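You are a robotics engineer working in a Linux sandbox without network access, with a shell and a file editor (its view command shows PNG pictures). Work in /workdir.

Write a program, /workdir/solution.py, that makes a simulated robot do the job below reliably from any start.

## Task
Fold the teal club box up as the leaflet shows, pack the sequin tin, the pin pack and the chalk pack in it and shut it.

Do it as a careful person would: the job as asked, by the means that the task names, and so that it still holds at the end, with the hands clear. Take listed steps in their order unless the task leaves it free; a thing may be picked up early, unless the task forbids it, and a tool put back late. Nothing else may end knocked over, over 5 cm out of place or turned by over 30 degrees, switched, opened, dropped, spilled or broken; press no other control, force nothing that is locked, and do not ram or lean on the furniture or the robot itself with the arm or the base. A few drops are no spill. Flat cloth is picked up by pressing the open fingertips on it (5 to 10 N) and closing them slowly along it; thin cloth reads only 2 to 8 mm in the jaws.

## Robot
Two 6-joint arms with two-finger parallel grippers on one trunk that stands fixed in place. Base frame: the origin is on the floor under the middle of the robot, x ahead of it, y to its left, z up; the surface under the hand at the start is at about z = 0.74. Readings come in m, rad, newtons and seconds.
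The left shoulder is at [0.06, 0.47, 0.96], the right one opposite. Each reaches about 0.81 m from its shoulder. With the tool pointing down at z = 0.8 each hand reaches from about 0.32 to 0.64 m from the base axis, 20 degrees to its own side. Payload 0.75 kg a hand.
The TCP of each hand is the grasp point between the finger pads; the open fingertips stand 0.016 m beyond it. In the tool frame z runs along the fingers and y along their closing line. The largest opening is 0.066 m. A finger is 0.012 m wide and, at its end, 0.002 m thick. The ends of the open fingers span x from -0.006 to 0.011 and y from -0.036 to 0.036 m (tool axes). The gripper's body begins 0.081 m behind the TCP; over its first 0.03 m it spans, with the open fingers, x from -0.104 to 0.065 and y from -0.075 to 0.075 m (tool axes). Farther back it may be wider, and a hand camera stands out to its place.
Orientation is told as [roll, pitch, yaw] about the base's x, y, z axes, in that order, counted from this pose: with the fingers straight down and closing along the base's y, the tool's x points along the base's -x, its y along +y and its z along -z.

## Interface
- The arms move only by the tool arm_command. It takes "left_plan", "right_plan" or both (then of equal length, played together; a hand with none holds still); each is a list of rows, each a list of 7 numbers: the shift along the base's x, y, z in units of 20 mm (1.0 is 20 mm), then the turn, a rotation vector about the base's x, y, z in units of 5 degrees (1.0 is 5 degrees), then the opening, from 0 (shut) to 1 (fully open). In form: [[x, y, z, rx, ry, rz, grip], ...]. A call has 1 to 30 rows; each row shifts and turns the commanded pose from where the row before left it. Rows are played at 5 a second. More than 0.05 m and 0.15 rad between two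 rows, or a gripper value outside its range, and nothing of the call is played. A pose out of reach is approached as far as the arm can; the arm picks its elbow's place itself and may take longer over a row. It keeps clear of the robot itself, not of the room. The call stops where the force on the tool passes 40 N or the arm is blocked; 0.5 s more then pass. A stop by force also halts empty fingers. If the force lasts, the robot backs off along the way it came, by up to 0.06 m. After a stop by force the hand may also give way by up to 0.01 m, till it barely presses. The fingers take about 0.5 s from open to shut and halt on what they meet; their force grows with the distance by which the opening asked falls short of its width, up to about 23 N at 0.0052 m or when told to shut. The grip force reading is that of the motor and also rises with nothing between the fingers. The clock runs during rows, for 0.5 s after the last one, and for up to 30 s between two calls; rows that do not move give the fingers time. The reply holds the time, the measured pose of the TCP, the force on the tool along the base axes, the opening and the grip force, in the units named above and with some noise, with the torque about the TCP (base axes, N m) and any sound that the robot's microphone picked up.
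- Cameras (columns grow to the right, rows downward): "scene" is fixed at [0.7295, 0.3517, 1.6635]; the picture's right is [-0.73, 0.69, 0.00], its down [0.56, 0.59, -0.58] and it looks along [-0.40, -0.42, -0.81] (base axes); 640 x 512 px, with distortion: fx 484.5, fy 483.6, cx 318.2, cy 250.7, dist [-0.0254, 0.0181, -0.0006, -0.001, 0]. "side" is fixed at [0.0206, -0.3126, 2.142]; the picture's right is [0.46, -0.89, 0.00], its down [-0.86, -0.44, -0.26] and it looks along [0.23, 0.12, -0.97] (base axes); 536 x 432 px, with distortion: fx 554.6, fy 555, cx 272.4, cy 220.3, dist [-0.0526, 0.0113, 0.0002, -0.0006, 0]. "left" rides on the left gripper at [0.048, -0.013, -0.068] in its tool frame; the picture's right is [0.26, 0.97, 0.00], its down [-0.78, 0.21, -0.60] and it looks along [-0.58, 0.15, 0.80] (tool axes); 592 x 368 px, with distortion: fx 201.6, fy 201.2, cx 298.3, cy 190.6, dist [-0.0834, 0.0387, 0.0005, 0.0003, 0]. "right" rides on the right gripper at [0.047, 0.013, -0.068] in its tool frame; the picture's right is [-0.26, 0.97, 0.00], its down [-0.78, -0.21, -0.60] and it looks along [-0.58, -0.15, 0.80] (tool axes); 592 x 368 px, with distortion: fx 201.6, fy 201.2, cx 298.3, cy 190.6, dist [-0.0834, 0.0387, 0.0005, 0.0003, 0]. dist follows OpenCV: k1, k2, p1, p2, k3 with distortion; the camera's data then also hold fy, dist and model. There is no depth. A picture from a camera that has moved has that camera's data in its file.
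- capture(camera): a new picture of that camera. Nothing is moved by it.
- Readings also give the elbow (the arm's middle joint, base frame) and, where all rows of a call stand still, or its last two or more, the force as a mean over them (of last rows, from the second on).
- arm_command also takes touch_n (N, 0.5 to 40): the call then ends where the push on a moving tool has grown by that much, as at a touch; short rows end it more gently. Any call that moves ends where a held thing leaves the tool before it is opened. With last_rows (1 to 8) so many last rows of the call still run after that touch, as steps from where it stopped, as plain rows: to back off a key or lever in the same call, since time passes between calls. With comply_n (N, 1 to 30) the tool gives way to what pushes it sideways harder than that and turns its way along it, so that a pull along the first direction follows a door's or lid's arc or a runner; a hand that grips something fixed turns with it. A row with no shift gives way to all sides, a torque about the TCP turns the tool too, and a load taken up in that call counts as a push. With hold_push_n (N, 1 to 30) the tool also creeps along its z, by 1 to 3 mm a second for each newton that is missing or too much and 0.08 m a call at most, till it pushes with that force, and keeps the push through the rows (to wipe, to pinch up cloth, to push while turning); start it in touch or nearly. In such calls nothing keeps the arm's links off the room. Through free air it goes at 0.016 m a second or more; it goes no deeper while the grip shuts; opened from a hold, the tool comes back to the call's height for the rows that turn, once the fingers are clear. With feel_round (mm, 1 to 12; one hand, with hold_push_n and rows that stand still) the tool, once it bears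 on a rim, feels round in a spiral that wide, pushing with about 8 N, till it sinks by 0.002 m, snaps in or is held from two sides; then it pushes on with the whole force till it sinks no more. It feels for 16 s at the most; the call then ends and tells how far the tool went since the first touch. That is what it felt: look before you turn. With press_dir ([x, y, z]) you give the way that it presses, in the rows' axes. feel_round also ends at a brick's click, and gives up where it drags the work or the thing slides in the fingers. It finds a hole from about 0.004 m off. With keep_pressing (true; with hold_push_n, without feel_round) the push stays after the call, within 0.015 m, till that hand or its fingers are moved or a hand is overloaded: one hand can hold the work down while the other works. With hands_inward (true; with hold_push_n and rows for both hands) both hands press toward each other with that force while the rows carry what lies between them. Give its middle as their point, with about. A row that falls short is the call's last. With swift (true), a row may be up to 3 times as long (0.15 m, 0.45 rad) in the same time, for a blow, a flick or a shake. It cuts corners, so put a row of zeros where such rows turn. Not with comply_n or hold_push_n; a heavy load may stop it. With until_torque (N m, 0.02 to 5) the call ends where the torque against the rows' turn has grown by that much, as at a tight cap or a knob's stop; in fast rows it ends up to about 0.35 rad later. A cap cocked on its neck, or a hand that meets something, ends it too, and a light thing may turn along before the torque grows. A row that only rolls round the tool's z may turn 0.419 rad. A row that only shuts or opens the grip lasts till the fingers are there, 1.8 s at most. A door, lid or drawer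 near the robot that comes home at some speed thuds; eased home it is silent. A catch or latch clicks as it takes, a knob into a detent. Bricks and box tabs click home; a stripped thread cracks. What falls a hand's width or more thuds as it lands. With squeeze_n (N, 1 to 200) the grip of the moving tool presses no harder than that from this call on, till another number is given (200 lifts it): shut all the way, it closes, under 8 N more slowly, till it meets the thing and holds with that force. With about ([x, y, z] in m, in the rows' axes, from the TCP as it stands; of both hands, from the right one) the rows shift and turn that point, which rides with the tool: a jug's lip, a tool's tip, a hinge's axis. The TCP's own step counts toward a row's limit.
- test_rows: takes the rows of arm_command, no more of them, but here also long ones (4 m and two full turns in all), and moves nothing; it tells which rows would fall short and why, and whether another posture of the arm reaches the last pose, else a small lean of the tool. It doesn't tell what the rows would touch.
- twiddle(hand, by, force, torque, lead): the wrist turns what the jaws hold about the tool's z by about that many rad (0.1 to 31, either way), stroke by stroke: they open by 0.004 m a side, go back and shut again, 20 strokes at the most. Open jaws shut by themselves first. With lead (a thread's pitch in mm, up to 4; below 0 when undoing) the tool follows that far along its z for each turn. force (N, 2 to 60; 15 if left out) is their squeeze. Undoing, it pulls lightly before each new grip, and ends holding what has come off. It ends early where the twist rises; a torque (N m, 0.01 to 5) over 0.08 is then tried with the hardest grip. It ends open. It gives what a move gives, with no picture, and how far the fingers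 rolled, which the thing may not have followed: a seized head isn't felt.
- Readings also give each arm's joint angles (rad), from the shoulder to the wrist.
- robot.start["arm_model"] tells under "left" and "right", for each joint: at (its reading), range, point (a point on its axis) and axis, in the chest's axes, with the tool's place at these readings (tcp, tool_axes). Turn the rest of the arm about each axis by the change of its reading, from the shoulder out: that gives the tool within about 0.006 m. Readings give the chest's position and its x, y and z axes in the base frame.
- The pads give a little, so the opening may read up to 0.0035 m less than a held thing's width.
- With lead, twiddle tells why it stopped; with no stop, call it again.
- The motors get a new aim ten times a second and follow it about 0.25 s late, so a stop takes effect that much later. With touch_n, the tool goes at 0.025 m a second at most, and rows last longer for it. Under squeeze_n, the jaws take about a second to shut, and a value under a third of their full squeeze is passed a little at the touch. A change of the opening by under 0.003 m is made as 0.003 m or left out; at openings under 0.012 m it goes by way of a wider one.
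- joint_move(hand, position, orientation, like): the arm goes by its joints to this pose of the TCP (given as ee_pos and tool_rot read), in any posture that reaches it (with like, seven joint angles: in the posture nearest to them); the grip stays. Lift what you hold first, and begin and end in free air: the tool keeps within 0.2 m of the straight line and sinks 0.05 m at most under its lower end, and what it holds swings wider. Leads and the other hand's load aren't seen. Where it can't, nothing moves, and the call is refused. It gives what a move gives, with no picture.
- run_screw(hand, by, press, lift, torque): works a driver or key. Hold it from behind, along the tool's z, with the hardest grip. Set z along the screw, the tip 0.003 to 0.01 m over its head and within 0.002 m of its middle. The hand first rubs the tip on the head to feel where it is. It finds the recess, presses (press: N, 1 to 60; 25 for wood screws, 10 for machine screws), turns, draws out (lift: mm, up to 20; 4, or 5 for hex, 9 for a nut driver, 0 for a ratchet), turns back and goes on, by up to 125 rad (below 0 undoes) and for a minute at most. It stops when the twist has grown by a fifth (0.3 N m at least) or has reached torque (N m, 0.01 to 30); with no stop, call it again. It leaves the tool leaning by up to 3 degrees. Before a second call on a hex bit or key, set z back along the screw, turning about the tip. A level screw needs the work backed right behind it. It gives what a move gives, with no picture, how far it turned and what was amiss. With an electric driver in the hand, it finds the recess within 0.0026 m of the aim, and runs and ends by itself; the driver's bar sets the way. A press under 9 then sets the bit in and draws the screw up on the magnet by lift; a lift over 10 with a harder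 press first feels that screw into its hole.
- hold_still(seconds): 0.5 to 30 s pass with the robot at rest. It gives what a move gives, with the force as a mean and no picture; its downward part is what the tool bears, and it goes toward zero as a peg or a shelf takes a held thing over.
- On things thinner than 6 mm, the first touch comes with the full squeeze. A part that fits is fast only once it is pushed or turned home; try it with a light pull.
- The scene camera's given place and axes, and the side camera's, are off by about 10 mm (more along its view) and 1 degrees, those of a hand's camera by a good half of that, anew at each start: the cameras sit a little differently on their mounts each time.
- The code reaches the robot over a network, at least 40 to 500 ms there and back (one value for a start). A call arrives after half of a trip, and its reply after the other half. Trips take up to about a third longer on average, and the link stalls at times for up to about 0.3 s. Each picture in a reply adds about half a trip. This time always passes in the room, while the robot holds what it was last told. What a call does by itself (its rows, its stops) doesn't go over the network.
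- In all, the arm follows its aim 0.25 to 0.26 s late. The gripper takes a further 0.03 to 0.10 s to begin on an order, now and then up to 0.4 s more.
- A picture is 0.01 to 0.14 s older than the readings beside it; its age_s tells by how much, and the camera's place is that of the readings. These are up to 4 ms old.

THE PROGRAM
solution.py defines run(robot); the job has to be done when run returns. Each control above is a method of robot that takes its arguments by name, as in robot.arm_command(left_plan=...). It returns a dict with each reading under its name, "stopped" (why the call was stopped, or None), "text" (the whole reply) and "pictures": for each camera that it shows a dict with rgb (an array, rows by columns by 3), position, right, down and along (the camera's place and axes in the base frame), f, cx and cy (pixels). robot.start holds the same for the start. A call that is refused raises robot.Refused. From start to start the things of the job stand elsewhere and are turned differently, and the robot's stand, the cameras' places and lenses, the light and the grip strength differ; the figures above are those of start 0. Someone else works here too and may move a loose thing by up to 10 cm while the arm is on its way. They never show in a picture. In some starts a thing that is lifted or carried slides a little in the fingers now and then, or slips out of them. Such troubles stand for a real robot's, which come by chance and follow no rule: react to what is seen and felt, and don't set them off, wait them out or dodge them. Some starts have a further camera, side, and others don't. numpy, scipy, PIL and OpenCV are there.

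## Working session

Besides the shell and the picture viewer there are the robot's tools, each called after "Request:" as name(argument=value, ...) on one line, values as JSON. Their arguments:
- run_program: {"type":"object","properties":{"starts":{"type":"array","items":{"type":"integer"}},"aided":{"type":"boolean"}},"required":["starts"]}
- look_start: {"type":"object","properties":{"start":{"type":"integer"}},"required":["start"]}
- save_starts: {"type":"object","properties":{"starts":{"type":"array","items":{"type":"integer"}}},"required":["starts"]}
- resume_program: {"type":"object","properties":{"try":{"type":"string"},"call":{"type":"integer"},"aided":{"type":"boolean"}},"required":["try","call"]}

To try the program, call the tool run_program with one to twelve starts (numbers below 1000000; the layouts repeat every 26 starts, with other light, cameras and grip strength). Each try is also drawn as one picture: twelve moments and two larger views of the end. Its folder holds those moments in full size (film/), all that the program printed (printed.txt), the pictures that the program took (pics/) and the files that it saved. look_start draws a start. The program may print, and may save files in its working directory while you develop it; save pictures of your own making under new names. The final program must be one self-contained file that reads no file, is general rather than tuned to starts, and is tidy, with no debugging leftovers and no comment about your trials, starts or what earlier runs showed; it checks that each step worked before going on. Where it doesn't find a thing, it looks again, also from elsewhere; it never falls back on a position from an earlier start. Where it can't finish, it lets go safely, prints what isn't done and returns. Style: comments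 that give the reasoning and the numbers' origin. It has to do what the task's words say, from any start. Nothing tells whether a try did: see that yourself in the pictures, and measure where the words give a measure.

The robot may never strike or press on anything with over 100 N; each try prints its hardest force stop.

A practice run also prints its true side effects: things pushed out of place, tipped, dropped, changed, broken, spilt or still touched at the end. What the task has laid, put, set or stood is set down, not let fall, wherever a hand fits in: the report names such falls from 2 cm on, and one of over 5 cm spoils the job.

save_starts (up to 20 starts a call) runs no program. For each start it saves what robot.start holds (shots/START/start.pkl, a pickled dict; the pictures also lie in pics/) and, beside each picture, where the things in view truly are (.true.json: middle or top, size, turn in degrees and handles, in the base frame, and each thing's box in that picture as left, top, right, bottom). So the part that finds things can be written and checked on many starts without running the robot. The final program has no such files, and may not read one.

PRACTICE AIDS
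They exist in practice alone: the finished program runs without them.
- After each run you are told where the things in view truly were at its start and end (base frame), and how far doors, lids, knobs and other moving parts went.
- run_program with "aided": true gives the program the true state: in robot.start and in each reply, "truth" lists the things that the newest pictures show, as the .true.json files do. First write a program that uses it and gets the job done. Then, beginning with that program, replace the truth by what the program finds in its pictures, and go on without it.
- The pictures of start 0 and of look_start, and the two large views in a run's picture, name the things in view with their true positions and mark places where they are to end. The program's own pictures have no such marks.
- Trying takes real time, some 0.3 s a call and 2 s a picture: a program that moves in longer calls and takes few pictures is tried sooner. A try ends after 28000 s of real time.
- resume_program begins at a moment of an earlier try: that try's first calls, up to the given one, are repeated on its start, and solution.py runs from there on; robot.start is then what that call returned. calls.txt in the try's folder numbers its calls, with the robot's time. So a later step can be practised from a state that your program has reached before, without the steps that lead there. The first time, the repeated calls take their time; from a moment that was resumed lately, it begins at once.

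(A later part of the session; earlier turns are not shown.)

Request:
run_program(starts=[1040,1041,1042,1043,1044,1045,1046,1047,1048,1049,1050,1051])

```text
start 1040: the program ran to its end; ended at 1486 s after 541 calls; force stops 0; side effects: none; picture: runs/081_start1040/film.png
truly, at the start (base frame, m): teal club box middle [0.395, -0.118, 0.741], turned -145.0 degrees; sequin tin middle [0.389, -0.507, 0.75], turned 45.0 degrees; teal club box inside top [0.395, -0.119, 0.743], turned -145.0 degrees; pin pack middle [0.337, -0.359, 0.75], turned 28.0 degrees; chalk pack middle [0.395, 0.308, 0.749], turned -115.0 degrees; teal club box right lid wing middle [0.431, -0.347, 0.741], turned to 0.0 degrees (shut 90.0, open 0.0); teal club box right back ear middle [0.364, -0.267, 0.741], turned to 0.0 degrees (shut 90.0, open 0.0); teal club box wall top middle [0.319, -0.008, 0.741], turned to -0.0 degrees (shut 90.0, open 0.0); teal club box inner wall middle [0.303, 0.014, 0.741], turned to 0.0 degrees (shut 90.0, open 0.0); teal club box front wall middle [0.334, -0.031, 0.741], turned to -0.0 degrees (shut 90.0, open 0.0); teal club box left front ear middle [0.424, 0.033, 0.741], turned to -0.0 degrees (shut 90.0, open 0.0); teal club box lid middle [0.512, -0.287, 0.741], turned to 0.0 degrees (shut 90.0, open 0.0); teal club box lid flap middle [0.567, -0.366, 0.741], turned to 0.0 degrees (shut 90.0, open 0.0); teal club box back wall middle [0.455, -0.205, 0.741], turned to -0.0 degrees (shut 90.0, open 0.0); teal club box left side middle [0.485, -0.055, 0.741], turned to 0.0 degrees (shut 90.0, open 0.0); teal club box right front ear middle [0.242, -0.092, 0.741], turned to -0.0 degrees (shut 90.0, open 0.0)
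truly, at the end (base frame, m): teal club box middle [0.405, 0.004, 0.741], turned 177.0 degrees; sequin tin middle [0.368, -0.014, 0.753], turned 177.0 degrees; teal club box inside top [0.405, 0.003, 0.743], turned 177.0 degrees; pin pack middle [0.435, -0.021, 0.753], turned 178.0 degrees; chalk pack middle [0.401, 0.036, 0.752], turned -4.0 degrees; white lead middle [0.38, 0.503, 0.743]; white plug middle [0.359, 0.599, 0.746], turned 0.0 degrees; white plug middle [0.401, 0.599, 0.746], turned 0.0 degrees; teal club box wall top middle [0.409, 0.083, 0.79], turned to 81.2 degrees (shut 90.0, open 0.0); teal club box right front ear middle [0.352, 0.085, 0.766], turned to 89.6 degrees (shut 90.0, open 0.0); teal club box front wall middle [0.409, 0.086, 0.766], turned to 89.5 degrees (shut 90.0, open 0.0); teal club box inner wall middle [0.409, 0.079, 0.767], turned to 97.9 degrees (shut 90.0, open 0.0); teal club box lid flap middle [0.408, 0.074, 0.763], turned to 84.8 degrees (shut 90.0, open 0.0); teal club box right back ear middle [0.342, -0.071, 0.765], turned to 89.4 degrees (shut 90.0, open 0.0); teal club box back wall middle [0.401, -0.078, 0.766], turned to 87.5 degrees (shut 90.0, open 0.0); teal club box left front ear middle [0.466, 0.08, 0.766], turned to 89.6 degrees (shut 90.0, open 0.0)
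truly, parts that move: teal club box right lid wing turns from 90 (shut) to 0 (open) degrees: 0 at the start, 0 to 153.8 on the way, 89.6 at the end; teal club box right back ear turns from 90 (shut) to 0 (open) degrees: 0 at the start, -36.3 to 156.7 on the way, 89.4 at the end; teal club box wall top turns from 90 (shut) to 0 (open) degrees: -0 at the start, -0 to 97.5 on the way, 81.2 at the end; teal club box inner wall turns from 90 (shut) to 0 (open) degrees: 0 at the start, 0 to 111 on the way, 97.9 at the end; teal club box front wall turns from 90 (shut) to 0 (open) degrees: -0 at the start, -0 to 93.9 on the way, 89.5 at the end; teal club box left front ear turns from 90 (shut) to 0 (open) degrees: -0 at the start, -32.8 to 140.1 on the way, 89.6 at the end; teal club box lid turns from 90 (shut) to 0 (open) degrees: 0 at the start, 0 to 94.9 on the way, 94.9 at the end; teal club box lid flap turns from 90 (shut) to 0 (open) degrees: 0 at the start, 0 to 117.8 on the way, 84.8 at the end
The box is folded, packed and shut.

start 1041: the program ran to its end; ended at 1051 s after 378 calls; force stops 1, the hardest at 40 N; side effects: none; picture: runs/081_start1041/film.png
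truly, at the start (base frame, m): teal club box middle [0.538, -0.198, 0.741], turned 9.0 degrees; sequin tin middle [0.42, -0.394, 0.75], turned -15.0 degrees; teal club box inside top [0.538, -0.196, 0.743], turned 9.0 degrees; pin pack middle [0.389, -0.505, 0.75], turned 89.0 degrees; chalk pack middle [0.458, 0.257, 0.749], turned -173.0 degrees; teal club box left lid wing middle [0.408, -0.006, 0.741], turned to 0.0 degrees (shut 90.0, open 0.0); teal club box lid flap middle [0.493, 0.101, 0.741], turned to 0.0 degrees (shut 90.0, open 0.0); teal club box lid middle [0.508, 0.006, 0.741], turned to 0.0 degrees (shut 90.0, open 0.0); teal club box left back ear middle [0.413, -0.11, 0.741], turned to 0.0 degrees (shut 90.0, open 0.0); teal club box back wall middle [0.522, -0.093, 0.741], turned to -0.0 degrees (shut 90.0, open 0.0); teal club box right lid wing middle [0.606, 0.024, 0.741], turned to 0.0 degrees (shut 90.0, open 0.0); teal club box left front ear middle [0.445, -0.321, 0.741], turned to -0.0 degrees (shut 90.0, open 0.0); teal club box left side middle [0.429, -0.214, 0.741], turned to 0.0 degrees (shut 90.0, open 0.0); teal club box right back ear middle [0.632, -0.078, 0.741], turned to 0.0 degrees (shut 90.0, open 0.0); teal club box front wall middle [0.554, -0.303, 0.741], turned to -0.0 degrees (shut 90.0, open 0.0); teal club box wall top middle [0.558, -0.33, 0.741], turned to -0.0 degrees (shut 90.0, open 0.0)
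truly, at the end (base frame, m): teal club box middle [0.391, -0.176, 0.741], turned 91.0 degrees; sequin tin middle [0.42, -0.394, 0.75], turned -15.0 degrees; teal club box inside top [0.39, -0.176, 0.743], turned 91.0 degrees; pin pack middle [0.389, -0.505, 0.75], turned 89.0 degrees; chalk pack middle [0.476, 0.326, 0.749], turned 180.0 degrees; teal club box left side middle [0.394, -0.262, 0.766], turned to 91.3 degrees (shut 90.0, open 0.0); teal club box left back ear middle [0.313, -0.237, 0.765], turned to 86.9 degrees (shut 90.0, open 0.0); white lead middle [0.48, 0.503, 0.743]; teal club box left front ear middle [0.472, -0.231, 0.765], turned to 88.4 degrees (shut 90.0, open 0.0); teal club box left lid wing middle [0.189, -0.282, 0.711], turned to 0.3 degrees (shut 90.0, open 0.0); teal club box back wall middle [0.287, -0.179, 0.734], turned to -17.6 degrees (shut 90.0, open 0.0); teal club box inner wall middle [0.48, -0.174, 0.793], turned to 71.9 degrees (shut 90.0, open 0.0); teal club box wall top middle [0.503, -0.173, 0.783], turned to 38.6 degrees (shut 90.0, open 0.0); teal club box front wall middle [0.488, -0.174, 0.761], turned to 51.8 degrees (shut 90.0, open 0.0); teal club box right back ear middle [0.315, -0.119, 0.765], turned to 96.6 degrees (shut 90.0, open 0.0); teal club box lid middle [0.189, -0.182, 0.711], turned to 5.8 degrees (shut 90.0, open 0.0)
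truly, parts that move: teal club box left lid wing turns from 90 (shut) to 0 (open) degrees: 0 at the start, 0 to 0.3 on the way, 0.3 at the end; teal club box lid flap turns from 90 (shut) to 0 (open) degrees: 0 at the start, 0 to 0.2 on the way, 0.2 at the end; teal club box lid turns from 90 (shut) to 0 (open) degrees: 0 at the start, -0.1 to 18.8 on the way, 5.8 at the end; teal club box left back ear turns from 90 (shut) to 0 (open) degrees: 0 at the start, -62.3 to 156.4 on the way, 86.9 at the end; teal club box back wall turns from 90 (shut) to 0 (open) degrees: -0 at the start, -27 to 13 on the way, -17.6 at the end; teal club box right lid wing turns from 90 (shut) to 0 (open) degrees: 0 at the start, 0 to 1.2 on the way, 1.1 at the end; teal club box left front ear turns from 90 (shut) to 0 (open) degrees: -0 at the start, -62.3 to 137.5 on the way, 88.4 at the end; teal club box left side turns from 90 (shut) to 0 (open) degrees: 0 at the start, 0 to 155.7 on the way, 91.3 at the end
Looking again, since the fingertip slipped over the edge.
Gave up: the box is not to be recognised. Not done: folding the box, packing it, shutting it, checking that it stays shut.

start 1042: the program ran to its end; ended at 1711 s after 636 calls; force stops 0; side effects: none; picture: runs/081_start1042/film.png
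truly, at the start (base frame, m): teal club box middle [0.521, -0.175, 0.741], turned 12.0 degrees; sequin tin middle [0.54, -0.447, 0.75], turned 60.0 degrees; teal club box inside top [0.52, -0.173, 0.743], turned 12.0 degrees; pin pack middle [0.406, -0.414, 0.75], turned 133.0 degrees; chalk pack middle [0.5, 0.233, 0.749], turned -128.0 degrees; teal club box left lid wing middle [0.378, 0.008, 0.741], turned to 0.0 degrees (shut 90.0, open 0.0); teal club box left front ear middle [0.436, -0.303, 0.741], turned to -0.0 degrees (shut 90.0, open 0.0); teal club box left side middle [0.413, -0.198, 0.741], turned to 0.0 degrees (shut 90.0, open 0.0); teal club box left back ear middle [0.39, -0.096, 0.741], turned to 0.0 degrees (shut 90.0, open 0.0); teal club box lid flap middle [0.456, 0.12, 0.741], turned to 0.0 degrees (shut 90.0, open 0.0); teal club box lid middle [0.477, 0.027, 0.741], turned to 0.0 degrees (shut 90.0, open 0.0); teal club box front wall middle [0.543, -0.278, 0.741], turned to -0.0 degrees (shut 90.0, open 0.0); teal club box wall top middle [0.549, -0.305, 0.741], turned to -0.0 degrees (shut 90.0, open 0.0); teal club box inner wall middle [0.555, -0.331, 0.741], turned to 0.0 degrees (shut 90.0, open 0.0); teal club box back wall middle [0.498, -0.071, 0.741], turned to -0.0 degrees (shut 90.0, open 0.0); teal club box right lid wing middle [0.574, 0.051, 0.741], turned to 0.0 degrees (shut 90.0, open 0.0)
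truly, at the end (base frame, m): teal club box middle [0.403, -0.014, 0.741], turned 0.0 degrees; sequin tin middle [0.363, 0.002, 0.753], turned -177.0 degrees; teal club box inside top [0.403, -0.013, 0.743], turned 0.0 degrees; pin pack middle [0.435, 0.007, 0.753], turned 176.0 degrees; chalk pack middle [0.401, -0.044, 0.752], turned 0.0 degrees; white lead middle [0.48, 0.503, 0.743]; white plug middle [0.501, 0.599, 0.746], turned 0.0 degrees; teal club box wall top middle [0.402, -0.093, 0.79], turned to 80.6 degrees (shut 90.0, open 0.0); teal club box left front ear middle [0.346, -0.093, 0.765], turned to 89.6 degrees (shut 90.0, open 0.0); teal club box front wall middle [0.402, -0.096, 0.766], turned to 89.5 degrees (shut 90.0, open 0.0); teal club box inner wall middle [0.402, -0.089, 0.767], turned to 98.4 degrees (shut 90.0, open 0.0); teal club box lid flap middle [0.402, -0.085, 0.763], turned to 84.8 degrees (shut 90.0, open 0.0); teal club box right front ear middle [0.46, -0.093, 0.766], turned to 89.6 degrees (shut 90.0, open 0.0); teal club box left back ear middle [0.344, 0.064, 0.765], turned to 89.5 degrees (shut 90.0, open 0.0); teal club box back wall middle [0.403, 0.068, 0.766], turned to 87.5 degrees (shut 90.0, open 0.0); teal club box right back ear middle [0.463, 0.064, 0.765], turned to 89.4 degrees (shut 90.0, open 0.0)
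truly, parts that move: teal club box left lid wing turns from 90 (shut) to 0 (open) degrees: 0 at the start, -0.2 to 155.1 on the way, 90.3 at the end; teal club box left front ear turns from 90 (shut) to 0 (open) degrees: -0 at the start, -51.7 to 138.4 on the way, 89.6 at the end; teal club box left side turns from 90 (shut) to 0 (open) degrees: 0 at the start, 0 to 152.6 on the way, 91.4 at the end; teal club box left back ear turns from 90 (shut) to 0 (open) degrees: 0 at the start, -51.7 to 163 on the way, 89.5 at the end; teal club box lid flap turns from 90 (shut) to 0 (open) degrees: 0 at the start, 0 to 119.4 on the way, 84.8 at the end; teal club box lid turns from 90 (shut) to 0 (open) degrees: 0 at the start, -0.1 to 94.9 on the way, 94.9 at the end; teal club box front wall turns from 90 (shut) to 0 (open) degrees: -0 at the start, -0 to 92.4 on the way, 89.5 at the end; teal club box wall top turns from 90 (shut) to 0 (open) degrees: -0 at the start, -0 to 98 on the way, 80.6 at the end
Looking again, since the fingertip slipped over the edge.
Looking again, since the fingertip slipped over the edge.
Looking again, since the right hand was stopped.
The box is folded, packed and shut.

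start 1043: the program ran to its end; ended at 1395 s after 521 calls; force stops 0; side effects: none; picture: runs/081_start1043/film.png
truly, at the start (base frame, m): teal club box middle [0.417, -0.182, 0.741], turned 0.0 degrees; sequin tin middle [0.318, -0.48, 0.75], turned -141.0 degrees; teal club box inside top [0.417, -0.18, 0.743], turned 0.0 degrees; pin pack middle [0.408, -0.44, 0.75], turned 154.0 degrees; chalk pack middle [0.496, 0.279, 0.749], turned -112.0 degrees; teal club box left back ear middle [0.307, -0.076, 0.741], turned to 0.0 degrees (shut 90.0, open 0.0); teal club box left lid wing middle [0.318, 0.028, 0.741], turned to 0.0 degrees (shut 90.0, open 0.0); teal club box inner wall middle [0.417, -0.342, 0.741], turned to 0.0 degrees (shut 90.0, open 0.0); teal club box wall top middle [0.417, -0.315, 0.741], turned to -0.0 degrees (shut 90.0, open 0.0); teal club box front wall middle [0.417, -0.288, 0.741], turned to -0.0 degrees (shut 90.0, open 0.0); teal club box lid middle [0.418, 0.024, 0.741], turned to 0.0 degrees (shut 90.0, open 0.0); teal club box left front ear middle [0.306, -0.289, 0.741], turned to -0.0 degrees (shut 90.0, open 0.0); teal club box back wall middle [0.418, -0.076, 0.741], turned to -0.0 degrees (shut 90.0, open 0.0); teal club box left side middle [0.307, -0.182, 0.741], turned to 0.0 degrees (shut 90.0, open 0.0); teal club box right front ear middle [0.527, -0.29, 0.741], turned to -0.0 degrees (shut 90.0, open 0.0); teal club box lid flap middle [0.419, 0.12, 0.741], turned to 0.0 degrees (shut 90.0, open 0.0)
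truly, at the end (base frame, m): teal club box middle [0.434, -0.141, 0.742], turned 3.0 degrees; sequin tin middle [0.318, -0.48, 0.75], turned -141.0 degrees; teal club box inside top [0.434, -0.139, 0.743], turned 3.0 degrees; pin pack middle [0.408, -0.44, 0.75], turned 154.0 degrees; chalk pack middle [0.49, 0.328, 0.749], turned 180.0 degrees; white lead middle [0.43, 0.453, 0.743]; teal club box left front ear middle [0.381, -0.222, 0.766], turned to 89.6 degrees (shut 90.0, open 0.0); teal club box wall top middle [0.438, -0.219, 0.79], turned to 80.1 degrees (shut 90.0, open 0.0); white plug middle [0.409, 0.549, 0.746], turned 0.0 degrees; teal club box front wall middle [0.438, -0.223, 0.766], turned to 89.5 degrees (shut 90.0, open 0.0); white plug middle [0.451, 0.549, 0.746], turned 0.0 degrees; teal club box inner wall middle [0.438, -0.216, 0.767], turned to 98.9 degrees (shut 90.0, open 0.0); teal club box right front ear middle [0.495, -0.217, 0.766], turned to 89.6 degrees (shut 90.0, open 0.0); teal club box left side middle [0.348, -0.145, 0.766], turned to 89.8 degrees (shut 90.0, open 0.0); teal club box lid flap middle [0.423, 0.107, 0.851], turned to 67.9 degrees (shut 90.0, open 0.0); teal club box right side middle [0.521, -0.137, 0.766], turned to 89.8 degrees (shut 90.0, open 0.0)
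truly, parts that move: teal club box left back ear turns from 90 (shut) to 0 (open) degrees: 0 at the start, -27.9 to 153.5 on the way, 88.3 at the end; teal club box left lid wing turns from 90 (shut) to 0 (open) degrees: 0 at the start, 0 to 153.7 on the way, 89.4 at the end; teal club box inner wall turns from 90 (shut) to 0 (open) degrees: 0 at the start, -0.8 to 110 on the way, 98.9 at the end; teal club box wall top turns from 90 (shut) to 0 (open) degrees: -0 at the start, -0 to 98 on the way, 80.1 at the end; teal club box front wall turns from 90 (shut) to 0 (open) degrees: -0 at the start, -0 to 95.3 on the way, 89.5 at the end; teal club box lid turns from 90 (shut) to 0 (open) degrees: 0 at the start, -0.1 to 76.7 on the way, 36.3 at the end; teal club box left front ear turns from 90 (shut) to 0 (open) degrees: -0 at the start, -28 to 146.5 on the way, 89.6 at the end; teal club box back wall turns from 90 (shut) to 0 (open) degrees: -0 at the start, -1 to 10.1 on the way, -0 at the end
Looking again, since the hands cannot both reach the box.
Gave up: the back wall does not stay up. Not done: folding the box, packing it, shutting it, checking that it stays shut.

start 1044: the program ran to its end; ended at 1481 s after 500 calls; force stops 0; side effects: none; picture: runs/081_start1044/film.png
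truly, at the start (base frame, m): teal club box middle [0.447, -0.112, 0.741], turned 143.0 degrees; sequin tin middle [0.521, -0.375, 0.75], turned -26.0 degrees; teal club box inside top [0.446, -0.113, 0.743], turned 143.0 degrees; pin pack middle [0.369, -0.485, 0.75], turned 110.0 degrees; chalk pack middle [0.461, 0.226, 0.749], turned -76.0 degrees; teal club box left lid wing middle [0.4, -0.339, 0.741], turned to 0.0 degrees (shut 90.0, open 0.0); teal club box right side middle [0.359, -0.045, 0.741], turned to 0.0 degrees (shut 90.0, open 0.0); teal club box right front ear middle [0.424, 0.041, 0.741], turned to -0.0 degrees (shut 90.0, open 0.0); teal club box left back ear middle [0.471, -0.262, 0.741], turned to 0.0 degrees (shut 90.0, open 0.0); teal club box lid middle [0.322, -0.276, 0.741], turned to 0.0 degrees (shut 90.0, open 0.0); teal club box lid flap middle [0.264, -0.352, 0.741], turned to 0.0 degrees (shut 90.0, open 0.0); teal club box back wall middle [0.383, -0.196, 0.741], turned to -0.0 degrees (shut 90.0, open 0.0); teal club box right back ear middle [0.295, -0.129, 0.741], turned to 0.0 degrees (shut 90.0, open 0.0); teal club box front wall middle [0.511, -0.027, 0.741], turned to -0.0 degrees (shut 90.0, open 0.0); teal club box wall top middle [0.527, -0.006, 0.741], turned to -0.0 degrees (shut 90.0, open 0.0); teal club box inner wall middle [0.544, 0.016, 0.741], turned to 0.0 degrees (shut 90.0, open 0.0)
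truly, at the end (base frame, m): teal club box middle [0.424, 0.137, 0.742], turned 176.0 degrees; sequin tin middle [0.521, -0.375, 0.75], turned -26.0 degrees; teal club box inside top [0.424, 0.135, 0.743], turned 176.0 degrees; pin pack middle [0.369, -0.485, 0.75], turned 110.0 degrees; chalk pack middle [0.46, 0.329, 0.749], turned 180.0 degrees; white lead middle [0.38, 0.503, 0.743]; teal club box right front ear middle [0.373, 0.219, 0.765], turned to 89.6 degrees (shut 90.0, open 0.0); teal club box wall top middle [0.43, 0.215, 0.79], turned to 80.7 degrees (shut 90.0, open 0.0); teal club box front wall middle [0.43, 0.218, 0.766], turned to 89.5 degrees (shut 90.0, open 0.0); teal club box inner wall middle [0.429, 0.211, 0.767], turned to 98.3 degrees (shut 90.0, open 0.0); teal club box left front ear middle [0.487, 0.211, 0.766], turned to 89.6 degrees (shut 90.0, open 0.0); teal club box right side middle [0.338, 0.143, 0.766], turned to 90.4 degrees (shut 90.0, open 0.0); teal club box lid flap middle [0.407, -0.108, 0.854], turned to 68.0 degrees (shut 90.0, open 0.0); teal club box left side middle [0.51, 0.13, 0.766], turned to 90.0 degrees (shut 90.0, open 0.0); teal club box right back ear middle [0.359, 0.062, 0.765], turned to 88.6 degrees (shut 90.0, open 0.0); teal club box right lid wing middle [0.33, -0.039, 0.805], turned to 92.0 degrees (shut 90.0, open 0.0)
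truly, parts that move: teal club box left lid wing turns from 90 (shut) to 0 (open) degrees: 0 at the start, 0 to 159.8 on the way, 93.8 at the end; teal club box right side turns from 90 (shut) to 0 (open) degrees: 0 at the start, 0 to 151.6 on the way, 90.4 at the end; teal club box right front ear turns from 90 (shut) to 0 (open) degrees: -0 at the start, -48.2 to 141.9 on the way, 89.6 at the end; teal club box left back ear turns from 90 (shut) to 0 (open) degrees: 0 at the start, -27.9 to 154.4 on the way, 90.3 at the end; teal club box lid turns from 90 (shut) to 0 (open) degrees: 0 at the start, -0.1 to 77.1 on the way, 37.6 at the end; teal club box lid flap turns from 90 (shut) to 0 (open) degrees: 0 at the start, 0 to 117.2 on the way, 68 at the end; teal club box back wall turns from 90 (shut) to 0 (open) degrees: -0 at the start, -1.2 to 9.5 on the way, -0 at the end; teal club box right back ear turns from 90 (shut) to 0 (open) degrees: 0 at the start, -48.2 to 156.4 on the way, 88.6 at the end
Looking again, since the hands cannot both reach the box.
Looking again, since the hands cannot both reach the box.
Looking again, since the hands cannot both reach the box.
Looking again, since the hands cannot both reach the box.
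Gave up: the back wall does not stay up. Not done: folding the box, packing it, shutting it, checking that it stays shut.

start 1045: the program ran to its end; ended at 1674 s after 637 calls; force stops 0; side effects: none; picture: runs/081_start1045/film.png
truly, at the start (base frame, m): teal club box middle [0.478, -0.164, 0.741], turned 26.0 degrees; sequin tin middle [0.372, -0.367, 0.75], turned 102.0 degrees; teal club box inside top [0.477, -0.163, 0.743], turned 26.0 degrees; pin pack middle [0.564, -0.432, 0.75], turned -138.0 degrees; chalk pack middle [0.56, 0.279, 0.749], turned -95.0 degrees; teal club box lid middle [0.389, 0.021, 0.741], turned to -0.0 degrees (shut 90.0, open 0.0); teal club box left lid wing middle [0.297, -0.019, 0.741], turned to 0.0 degrees (shut 90.0, open 0.0); teal club box lid flap middle [0.347, 0.108, 0.741], turned to 0.0 degrees (shut 90.0, open 0.0); teal club box back wall middle [0.432, -0.069, 0.741], turned to -0.0 degrees (shut 90.0, open 0.0); teal club box left back ear middle [0.333, -0.118, 0.741], turned to 0.0 degrees (shut 90.0, open 0.0); teal club box right lid wing middle [0.478, 0.068, 0.741], turned to 0.0 degrees (shut 90.0, open 0.0); teal club box right back ear middle [0.532, -0.022, 0.741], turned to 0.0 degrees (shut 90.0, open 0.0); teal club box left side middle [0.378, -0.212, 0.741], turned to 0.0 degrees (shut 90.0, open 0.0); teal club box left front ear middle [0.425, -0.309, 0.741], turned to -0.0 degrees (shut 90.0, open 0.0); teal club box right side middle [0.578, -0.116, 0.741], turned to 0.0 degrees (shut 90.0, open 0.0); teal club box front wall middle [0.524, -0.26, 0.741], turned to -0.0 degrees (shut 90.0, open 0.0)
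truly, at the end (base frame, m): teal club box middle [0.402, -0.015, 0.741], turned 2.0 degrees; sequin tin middle [0.362, 0.004, 0.753], turned -179.0 degrees; teal club box inside top [0.402, -0.014, 0.743], turned 2.0 degrees; pin pack middle [0.435, 0.013, 0.753], turned -178.0 degrees; chalk pack middle [0.404, -0.047, 0.752], turned 2.0 degrees; white lead middle [0.48, 0.503, 0.743]; white plug middle [0.459, 0.599, 0.746], turned 0.0 degrees; white plug middle [0.501, 0.599, 0.746], turned 0.0 degrees; teal club box wall top middle [0.405, -0.094, 0.79], turned to 80.3 degrees (shut 90.0, open 0.0); teal club box front wall middle [0.405, -0.097, 0.766], turned to 89.5 degrees (shut 90.0, open 0.0); teal club box inner wall middle [0.404, -0.09, 0.767], turned to 98.7 degrees (shut 90.0, open 0.0); teal club box lid flap middle [0.404, -0.085, 0.764], turned to 84.9 degrees (shut 90.0, open 0.0); teal club box left back ear middle [0.339, 0.061, 0.765], turned to 89.9 degrees (shut 90.0, open 0.0); teal club box back wall middle [0.398, 0.067, 0.766], turned to 87.6 degrees (shut 90.0, open 0.0); teal club box right back ear middle [0.457, 0.065, 0.765], turned to 90.2 degrees (shut 90.0, open 0.0); teal club box left side middle [0.315, -0.018, 0.766], turned to 90.0 degrees (shut 90.0, open 0.0)
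truly, parts that move: teal club box lid turns from 90 (shut) to 0 (open) degrees: -0 at the start, -0.1 to 94.8 on the way, 94.8 at the end; teal club box left lid wing turns from 90 (shut) to 0 (open) degrees: 0 at the start, -0.2 to 154.5 on the way, 89.6 at the end; teal club box lid flap turns from 90 (shut) to 0 (open) degrees: 0 at the start, 0 to 118.5 on the way, 84.9 at the end; teal club box back wall turns from 90 (shut) to 0 (open) degrees: -0 at the start, -1.2 to 90.8 on the way, 87.6 at the end; teal club box left back ear turns from 90 (shut) to 0 (open) degrees: 0 at the start, -44.2 to 170.5 on the way, 89.9 at the end; teal club box right lid wing turns from 90 (shut) to 0 (open) degrees: 0 at the start, 0 to 157.9 on the way, 92 at the end; teal club box right back ear turns from 90 (shut) to 0 (open) degrees: 0 at the start, -53.7 to 170.2 on the way, 90.2 at the end; teal club box left side turns from 90 (shut) to 0 (open) degrees: 0 at the start, 0 to 150.6 on the way, 90 at the end
Looking again, since the fingertip slipped over the edge.
Looking again, since the fingertip slipped over the edge.
Looking again, since the right hand was stopped.
The box is folded, packed and shut.

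start 1046: the program ran to its end; ended at 1655 s after 572 calls; force stops 3, the hardest at 50 N; side effects: none; picture: runs/081_start1046/film.png
truly, at the start (base frame, m): teal club box middle [0.354, -0.23, 0.741], turned 9.0 degrees; sequin tin middle [0.244, -0.599, 0.75], turned -111.0 degrees; teal club box inside top [0.354, -0.229, 0.743], turned 9.0 degrees; pin pack middle [0.48, -0.476, 0.75], turned -53.0 degrees; chalk pack middle [0.343, 0.277, 0.749], turned -100.0 degrees; teal club box lid middle [0.321, -0.027, 0.741], turned to 0.0 degrees (shut 90.0, open 0.0); teal club box left lid wing middle [0.221, -0.04, 0.741], turned to 0.0 degrees (shut 90.0, open 0.0); teal club box back wall middle [0.337, -0.126, 0.741], turned to -0.0 degrees (shut 90.0, open 0.0); teal club box left back ear middle [0.228, -0.144, 0.741], turned to 0.0 degrees (shut 90.0, open 0.0); teal club box lid flap middle [0.305, 0.068, 0.741], turned to 0.0 degrees (shut 90.0, open 0.0); teal club box right lid wing middle [0.42, -0.007, 0.741], turned to 0.0 degrees (shut 90.0, open 0.0); teal club box right back ear middle [0.446, -0.108, 0.741], turned to 0.0 degrees (shut 90.0, open 0.0); teal club box left side middle [0.245, -0.248, 0.741], turned to 0.0 degrees (shut 90.0, open 0.0); teal club box left front ear middle [0.263, -0.354, 0.741], turned to -0.0 degrees (shut 90.0, open 0.0); teal club box right side middle [0.464, -0.212, 0.741], turned to 0.0 degrees (shut 90.0, open 0.0); teal club box inner wall middle [0.381, -0.388, 0.741], turned to 0.0 degrees (shut 90.0, open 0.0)
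truly, at the end (base frame, m): teal club box middle [0.404, -0.006, 0.741], turned 1.0 degrees; sequin tin middle [0.361, 0.015, 0.753], turned 42.0 degrees; teal club box inside top [0.404, -0.005, 0.743], turned 1.0 degrees; pin pack middle [0.434, 0.018, 0.753], turned 0.0 degrees; chalk pack middle [0.401, -0.034, 0.752], turned 0.0 degrees; white lead middle [0.33, 0.453, 0.743]; white plug middle [0.351, 0.549, 0.746], turned 0.0 degrees; white plug middle [0.309, 0.549, 0.746], turned 0.0 degrees; teal club box wall top middle [0.405, -0.085, 0.79], turned to 80.7 degrees (shut 90.0, open 0.0); teal club box left front ear middle [0.348, -0.086, 0.766], turned to 89.6 degrees (shut 90.0, open 0.0); teal club box front wall middle [0.405, -0.088, 0.766], turned to 89.5 degrees (shut 90.0, open 0.0); teal club box inner wall middle [0.405, -0.081, 0.767], turned to 98.4 degrees (shut 90.0, open 0.0); teal club box left back ear middle [0.343, 0.071, 0.765], turned to 89.4 degrees (shut 90.0, open 0.0); teal club box back wall middle [0.402, 0.076, 0.766], turned to 87.6 degrees (shut 90.0, open 0.0); teal club box lid flap middle [0.405, -0.076, 0.763], turned to 84.8 degrees (shut 90.0, open 0.0); teal club box right front ear middle [0.462, -0.084, 0.766], turned to 89.6 degrees (shut 90.0, open 0.0)
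truly, parts that move: teal club box lid turns from 90 (shut) to 0 (open) degrees: 0 at the start, -0.1 to 94.9 on the way, 94.9 at the end; teal club box left lid wing turns from 90 (shut) to 0 (open) degrees: 0 at the start, 0 to 155 on the way, 90.5 at the end; teal club box back wall turns from 90 (shut) to 0 (open) degrees: -0 at the start, -0.8 to 90.6 on the way, 87.6 at the end; teal club box left back ear turns from 90 (shut) to 0 (open) degrees: 0 at the start, -43.2 to 159.5 on the way, 89.4 at the end; teal club box lid flap turns from 90 (shut) to 0 (open) degrees: 0 at the start, 0 to 118.3 on the way, 84.8 at the end; teal club box right lid wing turns from 90 (shut) to 0 (open) degrees: 0 at the start, 0 to 162.8 on the way, 94.9 at the end; teal club box right back ear turns from 90 (shut) to 0 (open) degrees: 0 at the start, -27.9 to 160.1 on the way, 89.4 at the end; teal club box left side turns from 90 (shut) to 0 (open) degrees: 0 at the start, 0 to 150.3 on the way, 90 at the end
Looking again, since the left arm was stopped on its way.
The box is folded, packed and shut.

start 1047: the program ran to its end; ended at 1391 s after 544 calls; force stops 1, the hardest at 46 N; side effects: none; picture: runs/081_start1047/film.png
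truly, at the start (base frame, m): teal club box middle [0.445, -0.173, 0.741], turned 13.0 degrees; sequin tin middle [0.478, -0.425, 0.75], turned -114.0 degrees; teal club box inside top [0.444, -0.171, 0.743], turned 13.0 degrees; pin pack middle [0.299, -0.409, 0.75], turned -139.0 degrees; chalk pack middle [0.424, 0.233, 0.749], turned 143.0 degrees; teal club box left lid wing middle [0.298, 0.008, 0.741], turned to 0.0 degrees (shut 90.0, open 0.0); teal club box left back ear middle [0.313, -0.096, 0.741], turned to 0.0 degrees (shut 90.0, open 0.0); teal club box lid middle [0.397, 0.028, 0.741], turned to 0.0 degrees (shut 90.0, open 0.0); teal club box back wall middle [0.42, -0.07, 0.741], turned to -0.0 degrees (shut 90.0, open 0.0); teal club box left front ear middle [0.362, -0.303, 0.741], turned to -0.0 degrees (shut 90.0, open 0.0); teal club box lid flap middle [0.374, 0.121, 0.741], turned to 0.0 degrees (shut 90.0, open 0.0); teal club box left side middle [0.337, -0.198, 0.741], turned to 0.0 degrees (shut 90.0, open 0.0); teal club box right lid wing middle [0.494, 0.054, 0.741], turned to 0.0 degrees (shut 90.0, open 0.0); teal club box wall top middle [0.476, -0.302, 0.741], turned to -0.0 degrees (shut 90.0, open 0.0); teal club box front wall middle [0.469, -0.276, 0.741], turned to -0.0 degrees (shut 90.0, open 0.0); teal club box inner wall middle [0.482, -0.328, 0.741], turned to 0.0 degrees (shut 90.0, open 0.0)
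truly, at the end (base frame, m): teal club box middle [0.399, -0.011, 0.741], turned 2.0 degrees; sequin tin middle [0.357, 0.006, 0.753], turned 1.0 degrees; teal club box inside top [0.399, -0.009, 0.743], turned 2.0 degrees; pin pack middle [0.424, 0.014, 0.753], turned 2.0 degrees; chalk pack middle [0.396, -0.043, 0.752], turned 2.0 degrees; white lead middle [0.38, 0.453, 0.743]; white plug middle [0.359, 0.549, 0.746], turned 0.0 degrees; white plug middle [0.401, 0.549, 0.746], turned 0.0 degrees; teal club box wall top middle [0.402, -0.089, 0.79], turned to 80.8 degrees (shut 90.0, open 0.0); teal club box left front ear middle [0.345, -0.092, 0.766], turned to 89.6 degrees (shut 90.0, open 0.0); teal club box front wall middle [0.402, -0.093, 0.766], turned to 89.5 degrees (shut 90.0, open 0.0); teal club box inner wall middle [0.402, -0.085, 0.767], turned to 98.2 degrees (shut 90.0, open 0.0); teal club box lid flap middle [0.402, -0.081, 0.763], turned to 84.8 degrees (shut 90.0, open 0.0); teal club box back wall middle [0.395, 0.072, 0.766], turned to 87.5 degrees (shut 90.0, open 0.0); teal club box left back ear middle [0.336, 0.065, 0.765], turned to 89.4 degrees (shut 90.0, open 0.0); teal club box right front ear middle [0.459, -0.087, 0.766], turned to 89.6 degrees (shut 90.0, open 0.0)
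truly, parts that move: teal club box left lid wing turns from 90 (shut) to 0 (open) degrees: 0 at the start, 0 to 154.8 on the way, 90 at the end; teal club box left back ear turns from 90 (shut) to 0 (open) degrees: 0 at the start, -34.4 to 157.6 on the way, 89.4 at the end; teal club box lid turns from 90 (shut) to 0 (open) degrees: 0 at the start, -0.1 to 94.9 on the way, 94.9 at the end; teal club box back wall turns from 90 (shut) to 0 (open) degrees: -0 at the start, -0.5 to 90.6 on the way, 87.5 at the end; teal club box left front ear turns from 90 (shut) to 0 (open) degrees: -0 at the start, -34.4 to 146.3 on the way, 89.6 at the end; teal club box lid flap turns from 90 (shut) to 0 (open) degrees: 0 at the start, 0 to 119.7 on the way, 84.8 at the end; teal club box left side turns from 90 (shut) to 0 (open) degrees: 0 at the start, 0 to 148.1 on the way, 90 at the end; teal club box right lid wing turns from 90 (shut) to 0 (open) degrees: 0 at the start, 0 to 156.4 on the way, 90.5 at the end
Looking again, since the left hand was stopped.
Looking again, since the box has been moved.
The box is folded, packed and shut.

start 1048: the program ran to its end; ended at 1700 s after 621 calls; force stops 0; side effects: none; picture: runs/081_start1048/film.png
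truly, at the start (base frame, m): teal club box middle [0.466, -0.147, 0.741], turned -7.0 degrees; sequin tin middle [0.49, -0.496, 0.75], turned -100.0 degrees; teal club box inside top [0.466, -0.145, 0.743], turned -7.0 degrees; pin pack middle [0.622, -0.356, 0.75], turned -166.0 degrees; chalk pack middle [0.445, 0.272, 0.749], turned -140.0 degrees; teal club box inner wall middle [0.446, -0.306, 0.741], turned to 0.0 degrees (shut 90.0, open 0.0); teal club box wall top middle [0.449, -0.279, 0.741], turned to -0.0 degrees (shut 90.0, open 0.0); teal club box front wall middle [0.453, -0.252, 0.741], turned to -0.0 degrees (shut 90.0, open 0.0); teal club box left front ear middle [0.343, -0.239, 0.741], turned to -0.0 degrees (shut 90.0, open 0.0); teal club box right front ear middle [0.562, -0.268, 0.741], turned to -0.0 degrees (shut 90.0, open 0.0); teal club box left lid wing middle [0.393, 0.073, 0.741], turned to 0.0 degrees (shut 90.0, open 0.0); teal club box left back ear middle [0.37, -0.029, 0.741], turned to 0.0 degrees (shut 90.0, open 0.0); teal club box left side middle [0.356, -0.133, 0.741], turned to 0.0 degrees (shut 90.0, open 0.0); teal club box right side middle [0.576, -0.161, 0.741], turned to 0.0 degrees (shut 90.0, open 0.0); teal club box lid middle [0.493, 0.057, 0.741], turned to 0.0 degrees (shut 90.0, open 0.0); teal club box back wall middle [0.48, -0.042, 0.741], turned to -0.0 degrees (shut 90.0, open 0.0)
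truly, at the end (base frame, m): teal club box middle [0.404, -0.01, 0.741], turned 1.0 degrees; sequin tin middle [0.362, 0.008, 0.753], turned 0.0 degrees; teal club box inside top [0.404, -0.008, 0.743], turned 1.0 degrees; pin pack middle [0.444, 0.013, 0.753], turned 180.0 degrees; chalk pack middle [0.401, -0.041, 0.752], turned 0.0 degrees; white lead middle [0.48, 0.503, 0.743]; white plug middle [0.459, 0.599, 0.746], turned 0.0 degrees; white plug middle [0.501, 0.599, 0.746], turned 0.0 degrees; teal club box wall top middle [0.405, -0.089, 0.79], turned to 80.5 degrees (shut 90.0, open 0.0); teal club box left front ear middle [0.348, -0.089, 0.765], turned to 89.6 degrees (shut 90.0, open 0.0); teal club box front wall middle [0.405, -0.092, 0.766], turned to 89.5 degrees (shut 90.0, open 0.0); teal club box inner wall middle [0.405, -0.085, 0.767], turned to 98.5 degrees (shut 90.0, open 0.0); teal club box lid flap middle [0.405, -0.08, 0.763], turned to 84.8 degrees (shut 90.0, open 0.0); teal club box left back ear middle [0.344, 0.067, 0.765], turned to 89.5 degrees (shut 90.0, open 0.0); teal club box back wall middle [0.402, 0.073, 0.766], turned to 87.5 degrees (shut 90.0, open 0.0); teal club box right front ear middle [0.462, -0.087, 0.766], turned to 89.6 degrees (shut 90.0, open 0.0)
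truly, parts that move: teal club box inner wall turns from 90 (shut) to 0 (open) degrees: 0 at the start, -0.6 to 110.6 on the way, 98.5 at the end; teal club box wall top turns from 90 (shut) to 0 (open) degrees: -0 at the start, -0 to 97.5 on the way, 80.5 at the end; teal club box front wall turns from 90 (shut) to 0 (open) degrees: -0 at the start, -0 to 93 on the way, 89.5 at the end; teal club box left front ear turns from 90 (shut) to 0 (open) degrees: -0 at the start, -61.4 to 138.3 on the way, 89.6 at the end; teal club box right front ear turns from 90 (shut) to 0 (open) degrees: -0 at the start, -39 to 139.6 on the way, 89.6 at the end; teal club box left lid wing turns from 90 (shut) to 0 (open) degrees: 0 at the start, -0.5 to 161.1 on the way, 93.9 at the end; teal club box left back ear turns from 90 (shut) to 0 (open) degrees: 0 at the start, -61.3 to 156 on the way, 89.5 at the end; teal club box left side turns from 90 (shut) to 0 (open) degrees: 0 at the start, 0 to 155.4 on the way, 91.4 at the end
Looking again, since the fingertip slipped over the edge.
Looking again, since the fingertip slipped over the edge.
Looking again, since the box has been moved.
The box is folded, packed and shut.

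start 1049: the program ran to its end; ended at 1529 s after 521 calls; force stops 0; side effects: none; picture: runs/081_start1049/film.png
truly, at the start (base frame, m): teal club box middle [0.43, -0.152, 0.741], turned 31.0 degrees; sequin tin middle [0.603, -0.491, 0.75], turned 77.0 degrees; teal club box inside top [0.429, -0.151, 0.743], turned 31.0 degrees; pin pack middle [0.386, -0.475, 0.75], turned -101.0 degrees; chalk pack middle [0.604, 0.278, 0.749], turned -52.0 degrees; teal club box lid middle [0.323, 0.024, 0.741], turned to -0.0 degrees (shut 90.0, open 0.0); teal club box back wall middle [0.375, -0.062, 0.741], turned to -0.0 degrees (shut 90.0, open 0.0); teal club box right lid wing middle [0.407, 0.079, 0.741], turned to 0.0 degrees (shut 90.0, open 0.0); teal club box left front ear middle [0.392, -0.302, 0.741], turned to -0.0 degrees (shut 90.0, open 0.0); teal club box left lid wing middle [0.236, -0.026, 0.741], turned to 0.0 degrees (shut 90.0, open 0.0); teal club box right back ear middle [0.47, -0.005, 0.741], turned to 0.0 degrees (shut 90.0, open 0.0); teal club box lid flap middle [0.273, 0.106, 0.741], turned to 0.0 degrees (shut 90.0, open 0.0); teal club box left back ear middle [0.281, -0.12, 0.741], turned to 0.0 degrees (shut 90.0, open 0.0); teal club box inner wall middle [0.514, -0.289, 0.741], turned to 0.0 degrees (shut 90.0, open 0.0); teal club box wall top middle [0.5, -0.266, 0.741], turned to -0.0 degrees (shut 90.0, open 0.0); teal club box front wall middle [0.485, -0.243, 0.741], turned to -0.0 degrees (shut 90.0, open 0.0)
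truly, at the end (base frame, m): teal club box middle [0.404, -0.007, 0.741], turned 2.0 degrees; sequin tin middle [0.365, 0.007, 0.753], turned -179.0 degrees; teal club box inside top [0.403, -0.005, 0.743], turned 2.0 degrees; pin pack middle [0.433, 0.016, 0.753], turned 1.0 degrees; chalk pack middle [0.406, -0.035, 0.752], turned 3.0 degrees; white lead middle [0.43, 0.503, 0.743]; white plug middle [0.409, 0.599, 0.746], turned 0.0 degrees; white plug middle [0.451, 0.599, 0.746], turned 0.0 degrees; teal club box wall top middle [0.406, -0.085, 0.79], turned to 81.3 degrees (shut 90.0, open 0.0); teal club box left front ear middle [0.35, -0.087, 0.765], turned to 89.6 degrees (shut 90.0, open 0.0); teal club box front wall middle [0.406, -0.089, 0.766], turned to 89.5 degrees (shut 90.0, open 0.0); teal club box inner wall middle [0.406, -0.081, 0.767], turned to 97.7 degrees (shut 90.0, open 0.0); teal club box lid flap middle [0.406, -0.077, 0.763], turned to 84.8 degrees (shut 90.0, open 0.0); teal club box left back ear middle [0.342, 0.069, 0.765], turned to 89.5 degrees (shut 90.0, open 0.0); teal club box back wall middle [0.401, 0.076, 0.766], turned to 87.5 degrees (shut 90.0, open 0.0); teal club box right front ear middle [0.464, -0.083, 0.766], turned to 89.6 degrees (shut 90.0, open 0.0)
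truly, parts that move: teal club box lid turns from 90 (shut) to 0 (open) degrees: -0 at the start, -0.1 to 94.9 on the way, 94.9 at the end; teal club box back wall turns from 90 (shut) to 0 (open) degrees: -0 at the start, -1.2 to 90.6 on the way, 87.5 at the end; teal club box right lid wing turns from 90 (shut) to 0 (open) degrees: 0 at the start, 0 to 159.4 on the way, 92.9 at the end; teal club box left front ear turns from 90 (shut) to 0 (open) degrees: -0 at the start, -54.3 to 137.7 on the way, 89.6 at the end; teal club box left lid wing turns from 90 (shut) to 0 (open) degrees: 0 at the start, 0 to 156.7 on the way, 91.3 at the end; teal club box right back ear turns from 90 (shut) to 0 (open) degrees: 0 at the start, -35.8 to 166.5 on the way, 89.4 at the end; teal club box lid flap turns from 90 (shut) to 0 (open) degrees: 0 at the start, 0 to 116.9 on the way, 84.8 at the end; teal club box left back ear turns from 90 (shut) to 0 (open) degrees: 0 at the start, -54.2 to 159.9 on the way, 89.5 at the end
The box is folded, packed and shut.

start 1050: the program ran to its end; ended at 1508 s after 597 calls; force stops 0; side effects: none; picture: runs/081_start1050/film.png
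truly, at the start (base frame, m): teal club box middle [0.433, -0.139, 0.741], turned 27.0 degrees; sequin tin middle [0.537, -0.448, 0.75], turned -21.0 degrees; teal club box inside top [0.432, -0.137, 0.743], turned 27.0 degrees; pin pack middle [0.362, -0.539, 0.75], turned 160.0 degrees; chalk pack middle [0.32, 0.252, 0.749], turned 148.0 degrees; teal club box left lid wing middle [0.248, 0.002, 0.741], turned to 0.0 degrees (shut 90.0, open 0.0); teal club box left back ear middle [0.287, -0.096, 0.741], turned to 0.0 degrees (shut 90.0, open 0.0); teal club box lid middle [0.339, 0.045, 0.741], turned to 0.0 degrees (shut 90.0, open 0.0); teal club box back wall middle [0.385, -0.045, 0.741], turned to -0.0 degrees (shut 90.0, open 0.0); teal club box lid flap middle [0.295, 0.13, 0.741], turned to 0.0 degrees (shut 90.0, open 0.0); teal club box left side middle [0.335, -0.189, 0.741], turned to 0.0 degrees (shut 90.0, open 0.0); teal club box right lid wing middle [0.427, 0.093, 0.741], turned to 0.0 degrees (shut 90.0, open 0.0); teal club box right back ear middle [0.483, 0.005, 0.741], turned to 0.0 degrees (shut 90.0, open 0.0); teal club box left front ear middle [0.384, -0.285, 0.741], turned to -0.0 degrees (shut 90.0, open 0.0); teal club box right side middle [0.532, -0.088, 0.741], turned to 0.0 degrees (shut 90.0, open 0.0); teal club box inner wall middle [0.506, -0.281, 0.741], turned to 0.0 degrees (shut 90.0, open 0.0)
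truly, at the end (base frame, m): teal club box middle [0.404, -0.007, 0.741], turned 2.0 degrees; sequin tin middle [0.362, 0.01, 0.753], turned -38.0 degrees; teal club box inside top [0.404, -0.006, 0.743], turned 2.0 degrees; pin pack middle [0.439, 0.015, 0.753], turned -178.0 degrees; chalk pack middle [0.399, -0.036, 0.752], turned 2.0 degrees; white lead middle [0.38, 0.503, 0.743]; white plug middle [0.359, 0.599, 0.746], turned 0.0 degrees; teal club box wall top middle [0.407, -0.086, 0.79], turned to 80.7 degrees (shut 90.0, open 0.0); teal club box front wall middle [0.407, -0.089, 0.766], turned to 89.5 degrees (shut 90.0, open 0.0); teal club box inner wall middle [0.407, -0.082, 0.767], turned to 98.3 degrees (shut 90.0, open 0.0); teal club box lid flap middle [0.406, -0.078, 0.763], turned to 84.8 degrees (shut 90.0, open 0.0); teal club box left back ear middle [0.341, 0.069, 0.766], turned to 89.4 degrees (shut 90.0, open 0.0); teal club box back wall middle [0.401, 0.075, 0.766], turned to 87.5 degrees (shut 90.0, open 0.0); teal club box right back ear middle [0.46, 0.073, 0.765], turned to 89.4 degrees (shut 90.0, open 0.0); teal club box left side middle [0.317, -0.011, 0.766], turned to 89.9 degrees (shut 90.0, open 0.0); teal club box left lid wing middle [0.322, -0.006, 0.768], turned to 90.8 degrees (shut 90.0, open 0.0)
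truly, parts that move: teal club box left lid wing turns from 90 (shut) to 0 (open) degrees: 0 at the start, 0 to 156.8 on the way, 90.8 at the end; teal club box left back ear turns from 90 (shut) to 0 (open) degrees: 0 at the start, -37.7 to 155 on the way, 89.4 at the end; teal club box lid turns from 90 (shut) to 0 (open) degrees: 0 at the start, -0.1 to 94.9 on the way, 94.9 at the end; teal club box back wall turns from 90 (shut) to 0 (open) degrees: -0 at the start, -0.6 to 90.6 on the way, 87.5 at the end; teal club box lid flap turns from 90 (shut) to 0 (open) degrees: 0 at the start, 0 to 120.5 on the way, 84.8 at the end; teal club box left side turns from 90 (shut) to 0 (open) degrees: 0 at the start, 0 to 148.9 on the way, 89.9 at the end; teal club box right lid wing turns from 90 (shut) to 0 (open) degrees: 0 at the start, 0 to 157.5 on the way, 91.5 at the end; teal club box right back ear turns from 90 (shut) to 0 (open) degrees: 0 at the start, -46.4 to 169.1 on the way, 89.4 at the end
Looking again, since the sequin tin is not gripped across its width.
The box is folded, packed and shut.

start 1051: the program ran to its end; ended at 1557 s after 542 calls; force stops 0; side effects: none; picture: runs/081_start1051/film.png
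truly, at the start (base frame, m): teal club box middle [0.353, -0.105, 0.741], turned -17.0 degrees; sequin tin middle [0.466, -0.498, 0.75], turned 90.0 degrees; teal club box inside top [0.354, -0.103, 0.743], turned -17.0 degrees; pin pack middle [0.321, -0.419, 0.75], turned 35.0 degrees; chalk pack middle [0.334, 0.286, 0.749], turned 1.0 degrees; teal club box back wall middle [0.384, -0.004, 0.741], turned to -0.0 degrees (shut 90.0, open 0.0); teal club box left back ear middle [0.278, 0.028, 0.741], turned to 0.0 degrees (shut 90.0, open 0.0); teal club box lid middle [0.413, 0.093, 0.741], turned to 0.0 degrees (shut 90.0, open 0.0); teal club box left lid wing middle [0.318, 0.125, 0.741], turned to 0.0 degrees (shut 90.0, open 0.0); teal club box left side middle [0.247, -0.073, 0.741], turned to 0.0 degrees (shut 90.0, open 0.0); teal club box right back ear middle [0.489, -0.036, 0.741], turned to 0.0 degrees (shut 90.0, open 0.0); teal club box right lid wing middle [0.51, 0.066, 0.741], turned to 0.0 degrees (shut 90.0, open 0.0); teal club box right side middle [0.459, -0.137, 0.741], turned to 0.0 degrees (shut 90.0, open 0.0); teal club box lid flap middle [0.441, 0.184, 0.741], turned to 0.0 degrees (shut 90.0, open 0.0); teal club box front wall middle [0.323, -0.206, 0.741], turned to -0.0 degrees (shut 90.0, open 0.0); teal club box right front ear middle [0.428, -0.24, 0.741], turned to -0.0 degrees (shut 90.0, open 0.0)
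truly, at the end (base frame, m): teal club box middle [0.39, -0.01, 0.741], turned 1.0 degrees; sequin tin middle [0.349, 0.007, 0.753], turned -179.0 degrees; teal club box inside top [0.39, -0.008, 0.743], turned 1.0 degrees; pin pack middle [0.42, 0.013, 0.753], turned 178.0 degrees; chalk pack middle [0.387, -0.041, 0.752], turned -180.0 degrees; white lead middle [0.38, 0.503, 0.743]; white plug middle [0.359, 0.599, 0.746], turned 0.0 degrees; white plug middle [0.401, 0.599, 0.746], turned 0.0 degrees; teal club box wall top middle [0.392, -0.089, 0.79], turned to 80.7 degrees (shut 90.0, open 0.0); teal club box left front ear middle [0.335, -0.09, 0.765], turned to 89.6 degrees (shut 90.0, open 0.0); teal club box front wall middle [0.392, -0.092, 0.766], turned to 89.5 degrees (shut 90.0, open 0.0); teal club box inner wall middle [0.392, -0.085, 0.767], turned to 98.3 degrees (shut 90.0, open 0.0); teal club box lid flap middle [0.392, -0.08, 0.763], turned to 84.8 degrees (shut 90.0, open 0.0); teal club box left back ear middle [0.33, 0.067, 0.765], turned to 89.4 degrees (shut 90.0, open 0.0); teal club box back wall middle [0.389, 0.072, 0.766], turned to 87.5 degrees (shut 90.0, open 0.0); teal club box right front ear middle [0.449, -0.088, 0.766], turned to 89.6 degrees (shut 90.0, open 0.0)
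truly, parts that move: teal club box back wall turns from 90 (shut) to 0 (open) degrees: -0 at the start, -0.9 to 90.6 on the way, 87.5 at the end; teal club box left back ear turns from 90 (shut) to 0 (open) degrees: 0 at the start, -36.1 to 155.5 on the way, 89.4 at the end; teal club box lid turns from 90 (shut) to 0 (open) degrees: 0 at the start, -0.3 to 94.9 on the way, 94.9 at the end; teal club box left lid wing turns from 90 (shut) to 0 (open) degrees: 0 at the start, 0 to 155.9 on the way, 91.2 at the end; teal club box left side turns from 90 (shut) to 0 (open) degrees: 0 at the start, 0 to 148.5 on the way, 90.1 at the end; teal club box right back ear turns from 90 (shut) to 0 (open) degrees: 0 at the start, -35.3 to 160.6 on the way, 89.4 at the end; teal club box right lid wing turns from 90 (shut) to 0 (open) degrees: 0 at the start, 0 to 157.3 on the way, 91.6 at the end; teal club box right side turns from 90 (shut) to 0 (open) degrees: 0 at the start, 0 to 148.4 on the way, 89.7 at the end
Looking again, since the box has been moved.
The box is folded, packed and shut.
```

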